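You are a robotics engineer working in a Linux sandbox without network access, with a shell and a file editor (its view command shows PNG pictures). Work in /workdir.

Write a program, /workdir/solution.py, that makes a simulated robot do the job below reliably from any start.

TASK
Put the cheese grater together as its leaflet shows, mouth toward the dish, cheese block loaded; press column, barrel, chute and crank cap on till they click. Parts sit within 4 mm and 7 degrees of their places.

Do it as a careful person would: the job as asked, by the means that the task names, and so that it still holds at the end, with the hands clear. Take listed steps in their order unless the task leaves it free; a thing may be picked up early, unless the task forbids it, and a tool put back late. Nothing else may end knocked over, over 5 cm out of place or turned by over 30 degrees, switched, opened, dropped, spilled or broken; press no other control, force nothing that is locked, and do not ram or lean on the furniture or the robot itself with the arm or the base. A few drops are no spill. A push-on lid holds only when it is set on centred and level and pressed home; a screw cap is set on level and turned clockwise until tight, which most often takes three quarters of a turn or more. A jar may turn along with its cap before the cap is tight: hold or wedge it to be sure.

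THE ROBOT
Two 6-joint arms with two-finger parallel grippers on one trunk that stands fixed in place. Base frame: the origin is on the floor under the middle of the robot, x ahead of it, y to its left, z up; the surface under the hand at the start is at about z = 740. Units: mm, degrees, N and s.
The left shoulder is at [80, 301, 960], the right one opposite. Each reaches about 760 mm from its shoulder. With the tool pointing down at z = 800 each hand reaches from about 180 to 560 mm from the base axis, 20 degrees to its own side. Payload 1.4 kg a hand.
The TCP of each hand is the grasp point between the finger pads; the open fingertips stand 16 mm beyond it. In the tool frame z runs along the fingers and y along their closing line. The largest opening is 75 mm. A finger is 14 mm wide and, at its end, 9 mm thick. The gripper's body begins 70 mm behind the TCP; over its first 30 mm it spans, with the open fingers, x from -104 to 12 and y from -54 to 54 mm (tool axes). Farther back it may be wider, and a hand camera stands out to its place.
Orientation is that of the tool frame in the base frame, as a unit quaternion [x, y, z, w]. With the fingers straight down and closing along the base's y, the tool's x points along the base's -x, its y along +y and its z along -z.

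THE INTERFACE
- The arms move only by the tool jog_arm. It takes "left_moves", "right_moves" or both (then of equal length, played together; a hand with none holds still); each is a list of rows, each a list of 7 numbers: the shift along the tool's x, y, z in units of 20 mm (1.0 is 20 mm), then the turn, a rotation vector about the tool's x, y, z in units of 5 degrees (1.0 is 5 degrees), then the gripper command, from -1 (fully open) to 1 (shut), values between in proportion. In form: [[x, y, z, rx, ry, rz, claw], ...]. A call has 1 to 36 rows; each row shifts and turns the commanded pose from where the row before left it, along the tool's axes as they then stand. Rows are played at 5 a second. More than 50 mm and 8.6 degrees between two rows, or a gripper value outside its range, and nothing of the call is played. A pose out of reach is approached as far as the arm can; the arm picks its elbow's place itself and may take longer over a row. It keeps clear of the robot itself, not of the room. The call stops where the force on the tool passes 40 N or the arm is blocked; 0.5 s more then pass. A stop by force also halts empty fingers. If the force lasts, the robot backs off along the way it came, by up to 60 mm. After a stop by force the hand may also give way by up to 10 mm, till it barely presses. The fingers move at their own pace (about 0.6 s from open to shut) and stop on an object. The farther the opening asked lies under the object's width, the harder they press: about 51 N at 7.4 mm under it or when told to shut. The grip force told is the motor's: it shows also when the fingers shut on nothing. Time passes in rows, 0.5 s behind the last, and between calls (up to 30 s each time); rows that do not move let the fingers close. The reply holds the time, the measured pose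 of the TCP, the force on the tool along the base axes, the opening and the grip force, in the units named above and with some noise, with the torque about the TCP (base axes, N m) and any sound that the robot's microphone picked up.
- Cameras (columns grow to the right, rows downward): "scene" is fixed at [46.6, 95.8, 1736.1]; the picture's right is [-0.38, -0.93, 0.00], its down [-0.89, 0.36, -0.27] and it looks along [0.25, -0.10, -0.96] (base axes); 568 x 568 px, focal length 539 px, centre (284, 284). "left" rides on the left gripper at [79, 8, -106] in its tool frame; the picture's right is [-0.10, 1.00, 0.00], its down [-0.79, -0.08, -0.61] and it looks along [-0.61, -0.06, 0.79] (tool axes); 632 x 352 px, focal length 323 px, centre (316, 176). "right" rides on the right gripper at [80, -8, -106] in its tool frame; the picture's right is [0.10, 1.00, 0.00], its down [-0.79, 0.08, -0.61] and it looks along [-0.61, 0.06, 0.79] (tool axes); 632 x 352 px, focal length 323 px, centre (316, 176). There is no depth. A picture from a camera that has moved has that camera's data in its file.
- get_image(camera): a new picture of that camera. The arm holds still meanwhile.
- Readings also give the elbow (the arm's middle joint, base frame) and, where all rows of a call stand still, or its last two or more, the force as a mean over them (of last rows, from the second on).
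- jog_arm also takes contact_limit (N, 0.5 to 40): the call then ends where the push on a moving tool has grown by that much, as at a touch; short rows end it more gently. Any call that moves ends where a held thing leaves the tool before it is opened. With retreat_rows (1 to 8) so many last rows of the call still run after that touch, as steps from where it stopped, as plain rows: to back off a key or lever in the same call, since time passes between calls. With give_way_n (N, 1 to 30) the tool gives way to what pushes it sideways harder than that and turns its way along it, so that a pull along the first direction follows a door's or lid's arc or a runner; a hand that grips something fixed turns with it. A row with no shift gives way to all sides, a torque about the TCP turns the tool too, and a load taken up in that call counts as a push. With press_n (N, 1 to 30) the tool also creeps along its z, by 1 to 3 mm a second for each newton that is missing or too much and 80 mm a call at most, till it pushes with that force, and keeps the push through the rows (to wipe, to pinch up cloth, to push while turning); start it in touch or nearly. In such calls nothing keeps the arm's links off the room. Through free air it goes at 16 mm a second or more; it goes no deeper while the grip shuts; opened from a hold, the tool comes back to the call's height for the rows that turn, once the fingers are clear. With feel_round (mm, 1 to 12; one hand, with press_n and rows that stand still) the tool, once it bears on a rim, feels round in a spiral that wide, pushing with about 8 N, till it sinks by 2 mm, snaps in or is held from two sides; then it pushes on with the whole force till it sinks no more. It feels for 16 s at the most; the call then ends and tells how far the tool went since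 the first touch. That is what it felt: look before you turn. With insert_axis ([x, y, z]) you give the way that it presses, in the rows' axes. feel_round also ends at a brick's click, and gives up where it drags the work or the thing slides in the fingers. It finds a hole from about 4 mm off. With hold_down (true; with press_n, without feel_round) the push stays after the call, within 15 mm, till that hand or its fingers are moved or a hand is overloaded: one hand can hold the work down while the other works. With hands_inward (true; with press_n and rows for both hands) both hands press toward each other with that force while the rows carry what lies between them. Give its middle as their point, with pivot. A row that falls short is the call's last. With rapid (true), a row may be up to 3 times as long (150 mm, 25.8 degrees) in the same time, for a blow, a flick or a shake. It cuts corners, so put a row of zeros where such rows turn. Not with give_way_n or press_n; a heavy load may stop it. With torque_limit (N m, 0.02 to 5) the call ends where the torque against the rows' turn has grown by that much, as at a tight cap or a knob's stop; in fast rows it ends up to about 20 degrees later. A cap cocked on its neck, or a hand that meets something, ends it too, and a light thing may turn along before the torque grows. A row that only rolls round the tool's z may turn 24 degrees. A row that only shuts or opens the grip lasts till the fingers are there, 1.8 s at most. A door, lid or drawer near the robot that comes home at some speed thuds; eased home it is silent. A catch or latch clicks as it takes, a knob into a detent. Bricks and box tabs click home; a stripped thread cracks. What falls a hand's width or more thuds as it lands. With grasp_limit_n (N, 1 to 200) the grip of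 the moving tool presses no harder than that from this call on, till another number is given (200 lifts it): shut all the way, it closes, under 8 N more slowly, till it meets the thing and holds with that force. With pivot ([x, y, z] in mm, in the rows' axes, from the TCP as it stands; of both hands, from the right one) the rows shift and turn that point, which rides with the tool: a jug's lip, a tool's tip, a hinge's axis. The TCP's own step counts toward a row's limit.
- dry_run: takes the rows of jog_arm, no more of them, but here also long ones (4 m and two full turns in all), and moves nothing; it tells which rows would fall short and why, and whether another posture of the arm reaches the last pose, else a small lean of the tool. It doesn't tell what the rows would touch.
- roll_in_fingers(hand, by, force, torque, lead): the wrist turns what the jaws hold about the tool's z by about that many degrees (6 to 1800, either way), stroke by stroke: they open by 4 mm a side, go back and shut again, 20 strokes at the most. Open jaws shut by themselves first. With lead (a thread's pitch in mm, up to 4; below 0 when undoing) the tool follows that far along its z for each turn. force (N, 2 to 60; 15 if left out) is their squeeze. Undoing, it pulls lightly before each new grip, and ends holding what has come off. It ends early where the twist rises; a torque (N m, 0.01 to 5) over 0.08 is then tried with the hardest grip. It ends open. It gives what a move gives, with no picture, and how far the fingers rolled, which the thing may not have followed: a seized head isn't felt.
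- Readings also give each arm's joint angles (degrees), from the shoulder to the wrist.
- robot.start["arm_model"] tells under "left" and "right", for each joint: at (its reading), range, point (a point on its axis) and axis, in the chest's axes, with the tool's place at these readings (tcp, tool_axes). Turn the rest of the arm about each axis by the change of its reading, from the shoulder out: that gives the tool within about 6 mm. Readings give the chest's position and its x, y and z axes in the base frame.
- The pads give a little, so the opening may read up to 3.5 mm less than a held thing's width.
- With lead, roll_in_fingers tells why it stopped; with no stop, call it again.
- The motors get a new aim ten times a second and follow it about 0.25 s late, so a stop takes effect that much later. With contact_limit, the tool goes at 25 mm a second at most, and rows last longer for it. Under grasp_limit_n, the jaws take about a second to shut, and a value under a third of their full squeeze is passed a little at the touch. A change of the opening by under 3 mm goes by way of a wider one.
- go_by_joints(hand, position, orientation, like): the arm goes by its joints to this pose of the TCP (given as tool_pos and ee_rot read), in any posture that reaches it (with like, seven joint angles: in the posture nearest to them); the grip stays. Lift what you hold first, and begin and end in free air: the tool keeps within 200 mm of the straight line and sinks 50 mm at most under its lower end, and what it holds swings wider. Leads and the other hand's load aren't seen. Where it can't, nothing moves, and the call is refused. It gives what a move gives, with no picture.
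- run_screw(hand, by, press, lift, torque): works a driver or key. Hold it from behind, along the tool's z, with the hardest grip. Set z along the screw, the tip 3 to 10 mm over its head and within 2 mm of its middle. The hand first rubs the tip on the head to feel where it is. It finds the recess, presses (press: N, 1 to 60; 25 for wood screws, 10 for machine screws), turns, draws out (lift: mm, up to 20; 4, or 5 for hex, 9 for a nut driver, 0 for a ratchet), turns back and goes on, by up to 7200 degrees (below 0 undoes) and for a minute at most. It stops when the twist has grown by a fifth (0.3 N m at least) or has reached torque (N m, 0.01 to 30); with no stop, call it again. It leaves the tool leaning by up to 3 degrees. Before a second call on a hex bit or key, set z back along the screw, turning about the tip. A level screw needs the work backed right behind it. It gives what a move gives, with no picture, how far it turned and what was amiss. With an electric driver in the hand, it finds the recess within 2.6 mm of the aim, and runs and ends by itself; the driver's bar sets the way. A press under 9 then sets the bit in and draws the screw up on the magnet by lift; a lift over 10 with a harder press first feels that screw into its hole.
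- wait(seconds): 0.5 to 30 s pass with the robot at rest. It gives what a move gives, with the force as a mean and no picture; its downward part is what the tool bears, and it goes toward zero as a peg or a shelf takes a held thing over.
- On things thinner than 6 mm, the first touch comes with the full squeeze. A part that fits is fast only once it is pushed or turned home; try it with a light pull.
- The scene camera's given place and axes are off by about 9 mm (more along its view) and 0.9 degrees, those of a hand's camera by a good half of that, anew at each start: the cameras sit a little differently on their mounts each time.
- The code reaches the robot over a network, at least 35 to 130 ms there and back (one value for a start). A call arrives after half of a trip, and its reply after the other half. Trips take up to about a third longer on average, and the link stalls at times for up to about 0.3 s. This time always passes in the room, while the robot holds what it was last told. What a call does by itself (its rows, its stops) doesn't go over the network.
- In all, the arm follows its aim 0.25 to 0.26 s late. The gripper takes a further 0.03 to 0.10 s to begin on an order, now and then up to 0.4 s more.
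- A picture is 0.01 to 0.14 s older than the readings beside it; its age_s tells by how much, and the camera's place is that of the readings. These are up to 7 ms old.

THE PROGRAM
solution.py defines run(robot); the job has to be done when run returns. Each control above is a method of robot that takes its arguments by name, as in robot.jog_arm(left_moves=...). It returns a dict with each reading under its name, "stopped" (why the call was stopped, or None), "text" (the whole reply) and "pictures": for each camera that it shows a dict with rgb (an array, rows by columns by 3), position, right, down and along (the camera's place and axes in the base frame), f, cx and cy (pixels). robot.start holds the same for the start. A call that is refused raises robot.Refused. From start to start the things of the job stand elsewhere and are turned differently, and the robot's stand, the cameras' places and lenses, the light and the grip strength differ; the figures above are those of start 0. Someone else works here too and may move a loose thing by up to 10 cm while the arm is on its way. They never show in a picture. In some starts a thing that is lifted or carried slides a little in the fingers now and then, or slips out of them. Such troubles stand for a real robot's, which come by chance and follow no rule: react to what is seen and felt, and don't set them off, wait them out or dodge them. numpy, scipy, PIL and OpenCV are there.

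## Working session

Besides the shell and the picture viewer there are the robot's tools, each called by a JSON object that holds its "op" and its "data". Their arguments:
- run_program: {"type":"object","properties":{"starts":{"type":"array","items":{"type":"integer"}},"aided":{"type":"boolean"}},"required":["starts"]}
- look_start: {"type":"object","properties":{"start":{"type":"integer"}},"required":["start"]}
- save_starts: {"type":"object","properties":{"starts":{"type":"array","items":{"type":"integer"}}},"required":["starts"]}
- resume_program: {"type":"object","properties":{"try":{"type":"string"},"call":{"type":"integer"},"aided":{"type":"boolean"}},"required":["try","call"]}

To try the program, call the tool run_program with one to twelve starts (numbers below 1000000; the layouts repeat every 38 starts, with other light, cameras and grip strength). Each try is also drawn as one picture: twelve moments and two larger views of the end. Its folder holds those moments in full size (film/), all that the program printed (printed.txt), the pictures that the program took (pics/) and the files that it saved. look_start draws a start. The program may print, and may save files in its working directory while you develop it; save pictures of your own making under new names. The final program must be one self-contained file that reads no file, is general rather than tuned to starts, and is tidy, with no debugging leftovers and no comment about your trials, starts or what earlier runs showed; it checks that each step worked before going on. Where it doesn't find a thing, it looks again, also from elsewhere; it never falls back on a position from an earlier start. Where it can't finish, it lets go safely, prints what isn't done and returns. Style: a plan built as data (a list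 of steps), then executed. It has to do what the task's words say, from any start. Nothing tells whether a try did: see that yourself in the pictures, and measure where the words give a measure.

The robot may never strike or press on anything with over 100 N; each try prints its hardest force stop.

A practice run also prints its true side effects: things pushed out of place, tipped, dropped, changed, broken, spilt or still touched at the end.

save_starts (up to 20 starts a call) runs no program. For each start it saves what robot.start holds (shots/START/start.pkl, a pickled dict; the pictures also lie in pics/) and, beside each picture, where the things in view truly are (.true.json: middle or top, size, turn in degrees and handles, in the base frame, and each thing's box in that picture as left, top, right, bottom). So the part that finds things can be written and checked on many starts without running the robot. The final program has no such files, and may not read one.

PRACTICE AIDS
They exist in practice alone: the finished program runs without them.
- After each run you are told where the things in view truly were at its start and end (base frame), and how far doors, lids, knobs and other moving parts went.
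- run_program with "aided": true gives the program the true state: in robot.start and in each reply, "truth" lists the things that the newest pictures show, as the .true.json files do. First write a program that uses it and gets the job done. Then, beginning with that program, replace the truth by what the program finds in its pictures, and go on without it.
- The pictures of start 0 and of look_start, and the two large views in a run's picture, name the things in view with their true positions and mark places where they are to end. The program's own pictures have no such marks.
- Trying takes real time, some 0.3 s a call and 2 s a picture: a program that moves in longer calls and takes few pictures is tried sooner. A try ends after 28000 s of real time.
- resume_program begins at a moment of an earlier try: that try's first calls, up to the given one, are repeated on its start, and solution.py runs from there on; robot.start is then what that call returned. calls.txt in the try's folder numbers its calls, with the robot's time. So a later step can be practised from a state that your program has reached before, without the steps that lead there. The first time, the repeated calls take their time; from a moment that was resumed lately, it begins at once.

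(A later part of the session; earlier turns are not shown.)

{"op": "run_program", "data": {"starts": [0]}}

```text
start 0: the program ran to its end; ended at 91 s after 109 calls; force stops 0; side effects: none; picture: runs/006_start0/film.png
truly, at the start (base frame, mm): grater foot middle [272.0, 101.0, 758.0], turned -90.0 degrees; cheese dish middle [391.0, 176.0, 757.0], turned 102.0 degrees; grater drum middle [517.0, 74.0, 788.0], turned -111.0 degrees; grater crank middle [414.0, -1.0, 759.0], turned 148.0 degrees; cheese block middle [311.0, -155.0, 758.0], turned 77.0 degrees; cheese pusher middle [517.0, -130.0, 771.0], turned 15.0 degrees; grater column middle [254.0, 239.0, 774.0], turned 165.0 degrees; grater barrel middle [518.0, 299.0, 783.0], turned -96.0 degrees; crank cap middle [410.0, 351.0, 747.0], turned 65.0 degrees; feed chute middle [293.0, -88.0, 761.0], turned 164.0 degrees; cast iron pot middle [335.0, -485.0, 778.0], turned -90.0 degrees; mill hopper middle [365.0, -280.0, 770.0], turned 0.0 degrees; cross bar middle [530.0, -460.0, 751.0], turned -180.0 degrees; sieve disc middle [300.0, -665.0, 751.0], turned 90.0 degrees; mill paddle middle [435.0, -670.0, 786.0], turned 120.0 degrees; mill crank middle [535.0, -641.0, 760.0], turned -90.0 degrees
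truly, at the end (base frame, mm): grater foot middle [272.0, 101.0, 758.0], turned -90.0 degrees; cheese dish middle [391.0, 176.0, 757.0], turned 102.0 degrees; grater drum middle [517.0, 74.0, 788.0], turned -111.0 degrees; grater crank middle [414.0, -1.0, 759.0], turned 148.0 degrees; cheese block middle [311.0, -155.0, 758.0], turned 77.0 degrees; cheese pusher middle [517.0, -130.0, 771.0], turned 15.0 degrees; grater column middle [254.0, 239.0, 774.0], turned 165.0 degrees; grater barrel middle [518.0, 299.0, 783.0], turned -96.0 degrees; crank cap middle [410.0, 351.0, 747.0], turned 65.0 degrees; feed chute middle [293.0, -88.0, 761.0], turned 164.0 degrees; cast iron pot middle [335.0, -485.0, 778.0], turned -90.0 degrees; mill hopper middle [365.0, -280.0, 770.0], turned 0.0 degrees; cross bar middle [530.0, -460.0, 751.0], turned -180.0 degrees; sieve disc middle [300.0, -665.0, 751.0], turned 90.0 degrees; mill paddle middle [435.0, -670.0, 786.0], turned 120.0 degrees; cheese grater leaflet middle [714.0, -17.0, 873.0], turned -90.0 degrees
0.  899.3] [22.27 29.75 85.61 65.91 89.48 21.92] [5.1, -2.0, -0.8]
ax4 -1 73.5 [379.2 149.3 899.7] [22.33 29.36 86.02 65.38 89.44 21.99] [4.6, -1.2, -0.2]
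ax5 1 74.3 [379.3 149.4 899.7] [22.32 29.37 86.   65.39 89.44 21.97] [4.4, -1.4, 0.4]
ax5 1 75.1 [379.1 149.2 899.7] [22.38 29.25 86.16 65.24 89.49 21.92] [4.4, -1.2, -0.6]
ax5 1 75.8 [378.8 148.8 899.7] [22.54 29.29 86.11 65.3  89.59 21.73] [3.5, -0.1, 0.1]
ax5 1 76.6 [378.9 149.2 899.7] [22.51 29.3  86.1  65.31 89.59 21.36] [4.1, -1.3, -0.8]
ax5 1 77.4 [378.6 149.4 899.2] [22.59 29.29 86.22 65.19 89.6  20.64] [3.6, -1.6, 0.4]
ax5 1 78.2 [378.6 148.7 899.3] [22.79 29.31 86.14 65.18 89.75 20.39] [-1.1, 1.4, -1.9]
ax5 -1 79.0 [378.8 149.2 899.4] [22.7  29.3  86.14 65.2  89.75 20.41] [4.7, -1.6, -0.3]
ax5 -1 79.7 [378.7 149.2 899.4] [22.71 29.28 86.17 65.19 89.75 20.42] [3.5, -1.6, 0.8]
ax5 -1 80.5 [379.2 149.5 899.4] [22.58 29.31 86.12 65.16 89.64 20.4 ] [2.5, -0.2, 0.1]
ax5 -1 81.3 [379.  150.  898.9] [22.47 29.33 86.23 65.14 89.6  20.64] [1.9, -0.7, -0.3]
ax5 -1 82.1 [378.2 149.2 899. ] [22.64 29.14 86.48 65.02 89.74 21.26] [5.8, -1.6, 0.2]
ax5 -1 82.8 [378.5 149.6 899. ] [22.54 29.15 86.46 65.03 89.74 21.4 ] [4.5, -2.0, -0.2]
z40 1 84.2 [377.9 149.9 863.4] [22.51 31.01 91.96 57.56 89.78 21.82] [-1.1, 0.5, 1.3]
z40 -1 85.6 [381.3 148.  897.3] [22.54 29.18 86.68 64.   89.68 21.74] [0.0, -0.7, -1.5]
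z40 1 87.0 [376.1 149.8 862.3] [22.6  30.86 92.5  57.28 89.74 21.91] [-0.8, 0.7, 1.3]
z40 -1 88.3 [381.3 148.1 897.5] [22.52 29.16 86.68 64.04 89.68 21.83] [0.7, -0.3, -1.9]
z40 1 89.7 [376.9 150.3 863.7] [22.5  30.76 92.29 57.48 89.78 21.92] [-0.5, -0.3, 0.7]
z40 -1 91.1 [381.8 148.  897.8] [22.52 29.15 86.6  64.02 89.72 21.83] [0.8, -0.5, -2.2]
time_s: 91.1
left_tool_pos: [381.8, 148.0, 897.8]
left_ee_rot: [0.006, 1.0, -0.003, 0.001]
left_contact_force: [0.8, -0.5, -2.2]
left_wrist_torque: [-0.07, -0.03, -0.05]
left_finger_gap: 75.1
left_grasp_force: 0.1
left_joint angles: [22.5, 29.2, 0.0, 86.5, 64.1, 89.8, 21.8]
left_elbow: [196.3, 243.3, 1190.7]
right_tool_pos: [301.2, -388.4, 960.4]
right_ee_rot: [0.005, 1.0, -0.004, -0.006]
right_contact_force: [0.0, 0.3, -0.6]
right_wrist_torque: [0.0, -0.03, 0.02]
right_finger_gap: 75.0
right_grasp_force: 0.1
right_joint angles: [-17.0, 6.4, 0.0, 102.4, 71.7, 90.6, -16.3]
right_elbow: [106.6, -315.0, 1222.0]
left joints allow a turn about the tool's z of: [140.0, -90.0]
chest position: [0.1, -0.1, 959.9]
chest axes: [[1.0, 0.0, 0.0], [0.0, 1.0, 0.0], [0.0, 0.0, 1.0]]
```

```bash
cd /workdir; cut -c1-420 runs/006_start0/printed.txt | head -125
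```

```text
start 0.0 [352.5 323.9 960.3] [-3.84 13.92 93.32 72.28 90.31 -4.41] [-0.1, 1.4, -0.2]
left t 1.6 cmd [380. 150. 900.] err [-0.6  2.3  1.9] rot [ 0.    0.34 -1.26] F [-2.9, 0.8, -1.3] q [22.1 28.7 86.3 65.3 89.8 20.8] gap 75.1 None
there 1.6 [379.4 152.3 901.9] [22.2  28.67 86.45 65.2  89.87 20.94] [-2.9, 0.8, -1.3]
aim [22.4  28.69 86.81 64.51 90.   22.4 ]
zero 2.4 [379.6 150.7 901.8] [22.31 28.91 86.13 65.38 89.83 21.74] [-3.8, 0.7, 1.0]
zero 3.2 [379.6 150.7 901.8] [22.31 28.91 86.13 65.38 89.83 21.74] [-2.4, 0.8, -0.8]
zero 4.0 [379.7 150.7 901.8] [22.31 28.93 86.1  65.39 89.83 21.73] [-1.6, 0.9, 0.0]
wait 7.5 [379.7 150.7 901.8] [22.31 28.93 86.1  65.39 89.83 21.73] [-2.1, 0.6, 0.3]
{'stopped': None, 'text': 'every row is in reach', 'every row is in reach': '', 'pictures': {}}
left hand would fall short: row 1 (row 1: joint 4 at its end (1 is at the shoulder); short by 489.0 mm and 0.0 degrees; no clear posture reaches the last pose from here)
ax0 1 8.4 [378.5 150.9 901.3] [22.34 28.69 86.58 65.15 89.83 21.77] [1.5, -0.4, 0.9]
ax0 1 9.2 [377.1 150.7 900. ] [22.46 28.73 86.87 65.08 89.85 21.88] [3.3, -0.5, 0.8]
ax0 1 10.0 [375.3 151.3 898.8] [22.49 28.61 87.37 64.95 89.87 21.91] [5.3, -2.2, 0.1]
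ax0 1 10.8 [374.7 151.5 898.9] [22.48 28.46 87.58 64.9  89.87 22.02] [5.1, -1.9, 1.0]
ax0 1 11.6 [374.4 151.3 899.5] [22.52 28.14 87.87 64.66 89.85 22.06] [4.5, -1.4, -0.5]
ax0 1 12.3 [373.4 151.1 899.4] [22.58 28.06 88.04 64.68 89.8  22.12] [4.8, -1.9, 0.4]
ax0 1 13.1 [372.3 151.2 899.4] [22.63 27.83 88.39 64.57 89.8  22.17] [5.0, -1.9, -0.9]
ax0 1 13.9 [371.8 151.2 899.5] [22.66 27.72 88.52 64.54 89.8  22.2 ] [4.5, -0.9, -0.1]
ax0 1 14.7 [369.8 151.7 898.5] [22.74 27.47 89.15 64.31 89.86 22.17] [4.8, -1.6, 0.3]
ax0 1 15.4 [369.9 151.2 899.4] [22.8  27.25 89.23 64.2  89.84 22.22] [4.7, -2.2, 0.2]
ax0 -1 16.2 [369.9 151.1 899.3] [22.81 27.26 89.24 64.18 89.84 22.24] [2.8, -1.0, 0.5]
ax0 -1 17.0 [370.1 151.1 899.2] [22.79 27.3  89.2  64.17 89.84 22.33] [-1.1, 0.2, 0.0]
ax0 -1 17.8 [371.2 150.9 899.7] [22.72 27.37 88.96 64.2  89.78 22.27] [-3.9, 0.8, -1.4]
ax0 -1 18.6 [371.3 150.9 899.7] [22.72 27.39 88.93 64.21 89.78 22.26] [-3.0, 1.4, -0.9]
ax0 -1 19.3 [373.  150.2 900.4] [22.7  27.51 88.54 64.22 89.76 22.35] [-3.2, 2.1, -0.5]
ax0 -1 20.1 [375.7 149.1 900.4] [22.71 28.05 87.71 64.4  89.81 22.37] [-4.2, 1.8, -0.8]
ax0 -1 20.9 [377.2 149.9 900.8] [22.51 28.03 87.62 64.27 89.79 22.17] [-4.7, 1.9, -1.4]
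ax0 -1 21.7 [377.2 149.7 900.4] [22.52 28.16 87.52 64.33 89.74 22.18] [-4.4, 1.6, -1.3]
ax0 -1 22.5 [378.5 149.6 899.7] [22.45 28.46 87.24 64.32 89.74 22.22] [-5.7, 1.2, -0.5]
ax0 -1 23.2 [380.  149.5 899.4] [22.4  28.69 86.94 64.28 89.79 22.17] [-4.8, 1.8, -0.4]
ax1 1 24.0 [380.2 150.  899.5] [22.31 28.68 86.94 64.3  89.79 22.19] [-1.9, 0.0, -1.1]
ax1 1 24.8 [380.7 151.2 899.6] [22.09 28.66 86.94 64.31 89.79 22.21] [-2.3, 0.0, -0.9]
ax1 1 25.6 [380.9 151.7 899.6] [22.   28.65 86.95 64.31 89.79 22.23] [-2.3, 1.4, -0.3]
ax1 1 26.4 [381.2 153.  899.6] [21.79 28.59 87.04 64.28 89.79 22.25] [3.2, -1.1, 0.7]
ax1 1 27.1 [381.5 154.3 899.4] [21.62 28.7  86.95 64.42 89.85 22.08] [2.0, -1.7, 0.1]
ax1 1 27.9 [381.5 154.4 899.4] [21.61 28.69 86.96 64.41 89.85 22.07] [2.6, -1.4, 0.0]
ax1 1 28.7 [380.9 155.9 898.5] [21.4  28.69 87.21 64.38 89.77 21.86] [3.2, -1.7, 0.3]
ax1 1 29.5 [381.3 157.1 898.8] [21.22 28.67 87.18 64.43 89.77 21.68] [2.6, -1.4, -0.4]
ax1 1 30.2 [380.6 158.7 898. ] [21.06 28.57 87.53 64.33 89.83 21.52] [5.3, -1.4, -0.1]
ax1 1 31.0 [380.5 158.8 898. ] [21.06 28.55 87.57 64.31 89.83 21.51] [4.4, -1.8, -0.2]
ax1 -1 31.9 [380.3 158.2 898. ] [21.16 28.56 87.55 64.32 89.83 21.5 ] [0.6, 0.3, -1.6]
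ax1 -1 32.7 [379.9 157.7 898.3] [21.27 28.4  87.7  64.22 89.87 21.61] [1.3, 0.0, -2.0]
ax1 -1 33.5 [380.6 157.1 898.4] [21.32 28.59 87.38 64.34 89.87 21.55] [-2.8, 1.0, -0.9]
ax1 -1 34.2 [381.4 155.6 899.3] [21.49 28.6  87.12 64.34 89.85 21.6 ] [-3.5, 1.6, -1.5]
ax1 -1 35.0 [381.9 154.9 899.9] [21.54 28.6  86.97 64.35 89.79 21.54] [-4.4, 2.6, -1.1]
ax1 -1 36.0 [381.6 154.3 900.1] [21.65 28.58 86.94 64.39 89.79 21.54] [-3.2, 1.6, -0.3]
ax1 -1 36.8 [381.2 153.1 900.1] [21.86 28.61 86.9  64.41 89.79 21.51] [-2.1, 2.4, 0.5]
ax1 -1 37.5 [381.2 153.  900.2] [21.87 28.62 86.87 64.43 89.79 21.53] [-3.1, 0.8, -0.1]
ax1 -1 38.3 [381.3 151.6 900.5] [22.08 28.64 86.74 64.43 89.83 21.63] [-5.2, 2.2, -0.9]
ax1 -1 39.1 [380.7 150.4 900.7] [22.27 28.72 86.59 64.6  89.79 21.7 ] [-2.4, 2.1, -0.8]
ax2 1 39.9 [380.9 150.1 900.2] [22.29 28.8  86.58 64.53 89.79 21.83] [-4.0, 1.5, -1.6]
ax2 1 40.7 [381.1 150.5 900.2] [22.23 28.81 86.57 64.53 89.79 21.77] [0.1, -0.1, 0.8]
ax2 1 41.4 [380.7 150.2 899. ] [22.3  29.06 86.52 64.59 89.81 21.84] [-0.8, -0.1, 1.7]
ax2 1 42.2 [379.8 150.5 897.8] [22.33 29.05 86.84 64.44 89.87 21.87] [-0.2, 0.6, 1.1]
ax2 1 43.0 [379.1 151.2 896.6] [22.26 29.   87.2  64.22 89.83 21.8 ] [0.5, 0.6, 1.3]
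ax2 1 43.8 [379.3 150.7 895.5] [22.32 29.14 87.25 64.04 89.83 21.86] [-2.3, 1.2, -0.1]
ax2 1 44.5 [379.5 150.8 894.8] [22.31 29.11 87.44 63.77 89.87 21.85] [1.0, 0.0, 1.7]
ax2 1 45.3 [379.5 150.4 893.8] [22.36 29.19 87.55 63.58 89.87 21.9 ] [-0.3, 0.5, 1.3]
ax2 1 46.1 [379.6 150.7 892.8] [22.32 29.24 87.71 63.37 89.87 21.86] [0.0, 0.4, 2.3]
ax2 1 46.9 [379.7 150.5 891.6] [22.29 29.3  87.9  63.08 89.76 21.83] [0.1, 0.1, 1.5]
ax2 -1 47.7 [379.8 150.3 891.6] [22.33 29.34 87.83 63.1  89.76 21.75] [-2.8, 1.6, 0.0]
ax2 -1 48.5 [380.  150.2 892. ] [22.33 29.37 87.7  63.21 89.76 21.76] [-0.9, 1.1, -0.3]
ax2 -1 49.2 [380.1 150.8 892.4] [22.23 29.31 87.69 63.27 89.76 21.77] [-2.5, 0.6, -0.3]
ax2 -1 50.0 [380.  150.3 892.5] [22.32 29.33 87.63 63.31 89.76 21.74] [-1.7, 1.3, -2.3]
ax2 -1 50.8 [380.4 150.7 893. ] [22.25 29.25 87.63 63.3  89.81 21.79] [-0.9, 0.9, -1.4]
ax2 -1 51.6 [380.6 150.  894.5] [22.34 29.28 87.23 63.66 89.81 21.77] [-1.3, 1.0, -0.1]
ax2 -1 52.4 [380.5 150.4 894.8] [22.28 29.2  87.28 63.69 89.81 21.82] [2.0, 0.1, -1.1]
ax2 -1 53.1 [379.6 150.3 895. ] [22.37 29.16 87.32 63.84 89.87 21.91] [1.0, -0.5, -1.7]
ax2 -1 53.9 [381.3 150.1 896.7] [22.28 29.3  86.69 64.18 89.81 21.82] [-2.0, 0.7, -1.5]
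ax2 -1 54.7 [380.3 150.4 897.1] [22.3  29.29 86.64 64.49 89.83 21.84] [0.6, -0.6, -2.5]
ax3 1 55.5 [380.3 151.5 898.8] [22.07 28.93 86.78 64.52 89.66 21.72] [4.4, -1.5, -0.5]
ax3 1 56.2 [379.4 151.2 898.2] [22.19 28.94 86.92 64.52 89.72 21.84] [4.2, -1.7, -0.3]
ax3 1 57.0 [379.6 151.8 899. ] [21.89 28.36 87.55 63.94 89.32 21.89] [3.2, -1.7, -0.2]
ax3 1 57.8 [379.5 151.1 899. ] [21.7  28.51 87.4  64.05 88.66 21.81] [0.1, -0.5, 0.0]
ax3 1 58.6 [378.7 151.4 899.2] [21.47 28.   88.12 63.53 88.17 21.82] [4.2, -2.4, -0.3]
ax3 1 59.3 [379.1 151.2 899.2] [21.26 28.04 88.09 63.46 87.7  21.73] [3.9, -1.9, 0.0]
ax3 -1 60.1 [378.6 150.2 899. ] [21.48 27.95 88.25 63.28 87.74 21.6 ] [-1.4, 0.6, -2.1]
ax3 -1 60.9 [381.1 148.2 900.5] [21.64 28.21 87.44 63.46 87.76 21.65] [-4.8, 2.2, -2.1]
ax3 -1 61.7 [381.1 148.2 901.3] [21.68 28.21 87.25 63.69 87.87 21.7 ] [-4.2, 3.2, -0.4]
ax3 -1 62.4 [380.9 148.2 901. ] [21.89 28.36 87.09 63.87 88.3  21.68] [-3.8, 3.1, -1.2]
ax3 -1 63.2 [380.8 148.3 900.2] [22.15 28.47 87.07 63.88 88.87 21.7 ] [-4.6, 2.6, -1.0]
ax3 -1 64.0 [380.6 148.2 901.2] [22.37 28.45 86.85 64.18 89.34 21.92] [-4.6, 1.4, -0.6]
ax4 1 64.8 [380.8 148.5 900.8] [22.39 29.02 86.16 64.86 89.49 21.93] [-3.7, 2.3, -1.3]
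ax4 1 65.5 [381.5 149.4 901.3] [22.19 29.51 85.38 65.62 89.42 21.84] [-5.3, 1.3, -0.6]
ax4 1 66.5 [380.2 149.  900.8] [22.28 29.86 85.07 66.15 89.31 21.81] [-4.6, 0.9, -0.7]
ax4 1 67.3 [380.5 149.1 901.2] [22.23 30.01 84.78 66.4  89.27 21.76] [-3.7, 2.8, 0.5]
ax4 1 68.1 [380.6 149.4 900.5] [22.22 30.67 84.04 67.14 89.38 21.86] [-5.3, 3.0, -2.2]
ax4 1 68.8 [381.5 150.4 899.8] [21.97 31.35 83.27 67.81 89.27 21.84] [-4.5, 1.5, -0.6]
ax4 -1 69.6 [380.  150.2 899.4] [22.11 31.22 83.58 67.76 89.33 21.87] [1.9, -1.3, 0.4]
ax4 -1 70.4 [379.  150.8 899.4] [22.07 31.07 83.85 67.76 89.29 21.82] [5.2, -1.9, -0.1]
ax4 -1 71.2 [378.4 151.2 899.2] [22.07 30.46 84.74 67.01 89.36 21.83] [4.3, -2.6, 0.6]
ax4 -1 72.0 [378.4 150.  899.3] [22.27 30.22 85.01 66.62 89.38 21.8 ] [4.6, -2.3, -0.6]
ax4 -1 72.8 [378.9 150.  899.3] [22.27 29.75 85.61 65.91 89.48 21.92] [5.1, -2.0, -0.8]
ax4 -1 73.5 [379.2 149.3 899.7] [22.33 29.36 86.02 65.38 89.44 21.99] [4.6, -1.2, -0.2]
ax5 1 74.3 [379.3 149.4 899.7] [22.32 29.37 86.   65.39 89.44 21.97] [4.4, -1.4, 0.4]
ax5 1 75.1 [379.1 149.2 899.7] [22.38 29.25 86.16 65.24 89.49 21.92] [4.4, -1.2, -0.6]
ax5 1 75.8 [378.8 148.8 899.7] [22.54 29.29 86.11 65.3  89.59 21.73] [3.5, -0.1, 0.1]
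ax5 1 76.6 [378.9 149.2 899.7] [22.51 29.3  86.1  65.31 89.59 21.36] [4.1, -1.3, -0.8]
ax5 1 77.4 [378.6 149.4 899.2] [22.59 29.29 86.22 65.19 89.6  20.64] [3.6, -1.6, 0.4]
ax5 1 78.2 [378.6 148.7 899.3] [22.79 29.31 86.14 65.18 89.75 20.39] [-1.1, 1.4, -1.9]
ax5 -1 79.0 [378.8 149.2 899.4] [22.7  29.3  86.14 65.2  89.75 20.41] [4.7, -1.6, -0.3]
ax5 -1 79.7 [378.7 149.2 899.4] [22.71 29.28 86.17 65.19 89.75 20.42] [3.5, -1.6, 0.8]
ax5 -1 80.5 [379.2 149.5 899.4] [22.58 29.31 86.12 65.16 89.64 20.4 ] [2.5, -0.2, 0.1]
ax5 -1 81.3 [379.  150.  898.9] [22.47 29.33 86.23 65.14 89.6  20.64] [1.9, -0.7, -0.3]
ax5 -1 82.1 [378.2 149.2 899. ] [22.64 29.14 86.48 65.02 89.74 21.26] [5.8, -1.6, 0.2]
ax5 -1 82.8 [378.5 149.6 899. ] [22.54 29.15 86.46 65.03 89.74 21.4 ] [4.5, -2.0, -0.2]
z40 1 84.2 [377.9 149.9 863.4] [22.51 31.01 91.96 57.56 89.78 21.82] [-1.1, 0.5, 1.3]
z40 -1 85.6 [381.3 148.  897.3] [22.54 29.18 86.68 64.   89.68 21.74] [0.0, -0.7, -1.5]
z40 1 87.0 [376.1 149.8 862.3] [22.6  30.86 92.5  57.28 89.74 21.91] [-0.8, 0.7, 1.3]
z40 -1 88.3 [381.3 148.1 897.5] [22.52 29.16 86.68 64.04 89.68 21.83] [0.7, -0.3, -1.9]
z40 1 89.7 [376.9 150.3 863.7] [22.5  30.76 92.29 57.48 89.78 21.92] [-0.5, -0.3, 0.7]
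z40 -1 91.1 [381.8 148.  897.8] [22.52 29.15 86.6  64.02 89.72 21.83] [0.8, -0.5, -2.2]
time_s: 91.1
left_tool_pos: [381.8, 148.0, 897.8]
left_ee_rot: [0.006, 1.0, -0.003, 0.001]
left_contact_force: [0.8, -0.5, -2.2]
left_wrist_torque: [-0.07, -0.03, -0.05]
left_finger_gap: 75.1
left_grasp_force: 0.1
left_joint angles: [22.5, 29.2, 0.0, 86.5, 64.1, 89.8, 21.8]
left_elbow: [196.3, 243.3, 1190.7]
right_tool_pos: [301.2, -388.4, 960.4]
right_ee_rot: [0.005, 1.0, -0.004, -0.006]
right_contact_force: [0.0, 0.3, -0.6]
right_wrist_torque: [0.0, -0.03, 0.02]
```

```bash
cd /workdir/dev; cat > t.py <<'E'
from kin import *
ims=[]
for s in range(8):
  d=pickle.load(open(f'../shots/{s}/start.pkl','rb'))
  for h in ['left','right']:
    p=d['pictures'][h]; R=Rot.from_quat(d[h+'_ee_rot']).as_matrix(); t=np.array(d[h+'_tool_pos'])
    C=R.T@np.array([p['right'],p['down'],p['along']]).T
    print(s,h,R.T@(p['position']-t),np.degrees(Rot.from_matrix(C).as_rotvec()),p['f'],p['cx'],p['cy'],p['rgb'].shape,d[h+'_finger_gap'])
    if s in(1,2,3,5): ims.append(p['rgb'][:,:,::-1])
cv2.imwrite('../view/a.png',np.vstack([np.hstack(ims[i:i+2]) for i in range(0,8,2)]))
E
python3 t.py
```

```text
0 left [  79.93    9.04 -107.69] [-28.39 -31.31  91.87] 322.6 316.0 176.0 (352, 632, 3) 75.1
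0 right [  80.11   -7.53 -106.11] [-30.52 -27.79  81.11] 322.6 316.0 176.0 (352, 632, 3) 75.0
1 left [  80.42    7.64 -107.5 ] [-28.46 -31.36  91.81] 322.6 316.0 176.0 (352, 632, 3) 74.7
1 right [  79.64   -7.96 -106.39] [-30.55 -27.71  81.13] 322.6 316.0 176.0 (352, 632, 3) 75.0
2 left [  79.06    8.6  -107.15] [-28.36 -31.24  91.84] 322.6 316.0 176.0 (352, 632, 3) 75.0
2 right [  79.23   -7.62 -106.34] [-30.46 -27.5   81.09] 322.6 316.0 176.0 (352, 632, 3) 74.8
3 left [  78.75    8.55 -107.15] [-28.71 -31.33  91.74] 322.6 316.0 176.0 (352, 632, 3) 75.0
3 right [  79.59   -7.23 -106.43] [-30.66 -27.65  81.02] 322.6 316.0 176.0 (352, 632, 3) 74.9
4 left [  80.15    6.71 -107.21] [-28.39 -31.26  91.77] 322.6 316.0 176.0 (352, 632, 3) 75.1
4 right [  79.61   -8.48 -106.07] [-30.67 -27.65  81.02] 322.6 316.0 176.0 (352, 632, 3) 75.0
5 left [  79.4     6.36 -107.64] [-28.57 -31.32  91.72] 322.6 316.0 176.0 (352, 632, 3) 75.1
5 right [  78.84   -8.33 -106.13] [-30.6  -27.8   81.05] 322.6 316.0 176.0 (352, 632, 3) 74.9
6 left [  80.31    7.38 -107.12] [-28.43 -31.43  91.88] 322.6 316.0 176.0 (352, 632, 3) 75.0
6 right [  79.71   -8.48 -106.19] [-30.55 -27.75  81.18] 322.6 316.0 176.0 (352, 632, 3) 75.0
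7 left [  78.55    8.47 -107.43] [-28.25 -31.38  91.58] 322.6 316.0 176.0 (352, 632, 3) 75.4
7 right [  79.62   -7.23 -106.21] [-30.46 -27.78  80.98] 322.6 316.0 176.0 (352, 632, 3) 75.1
```

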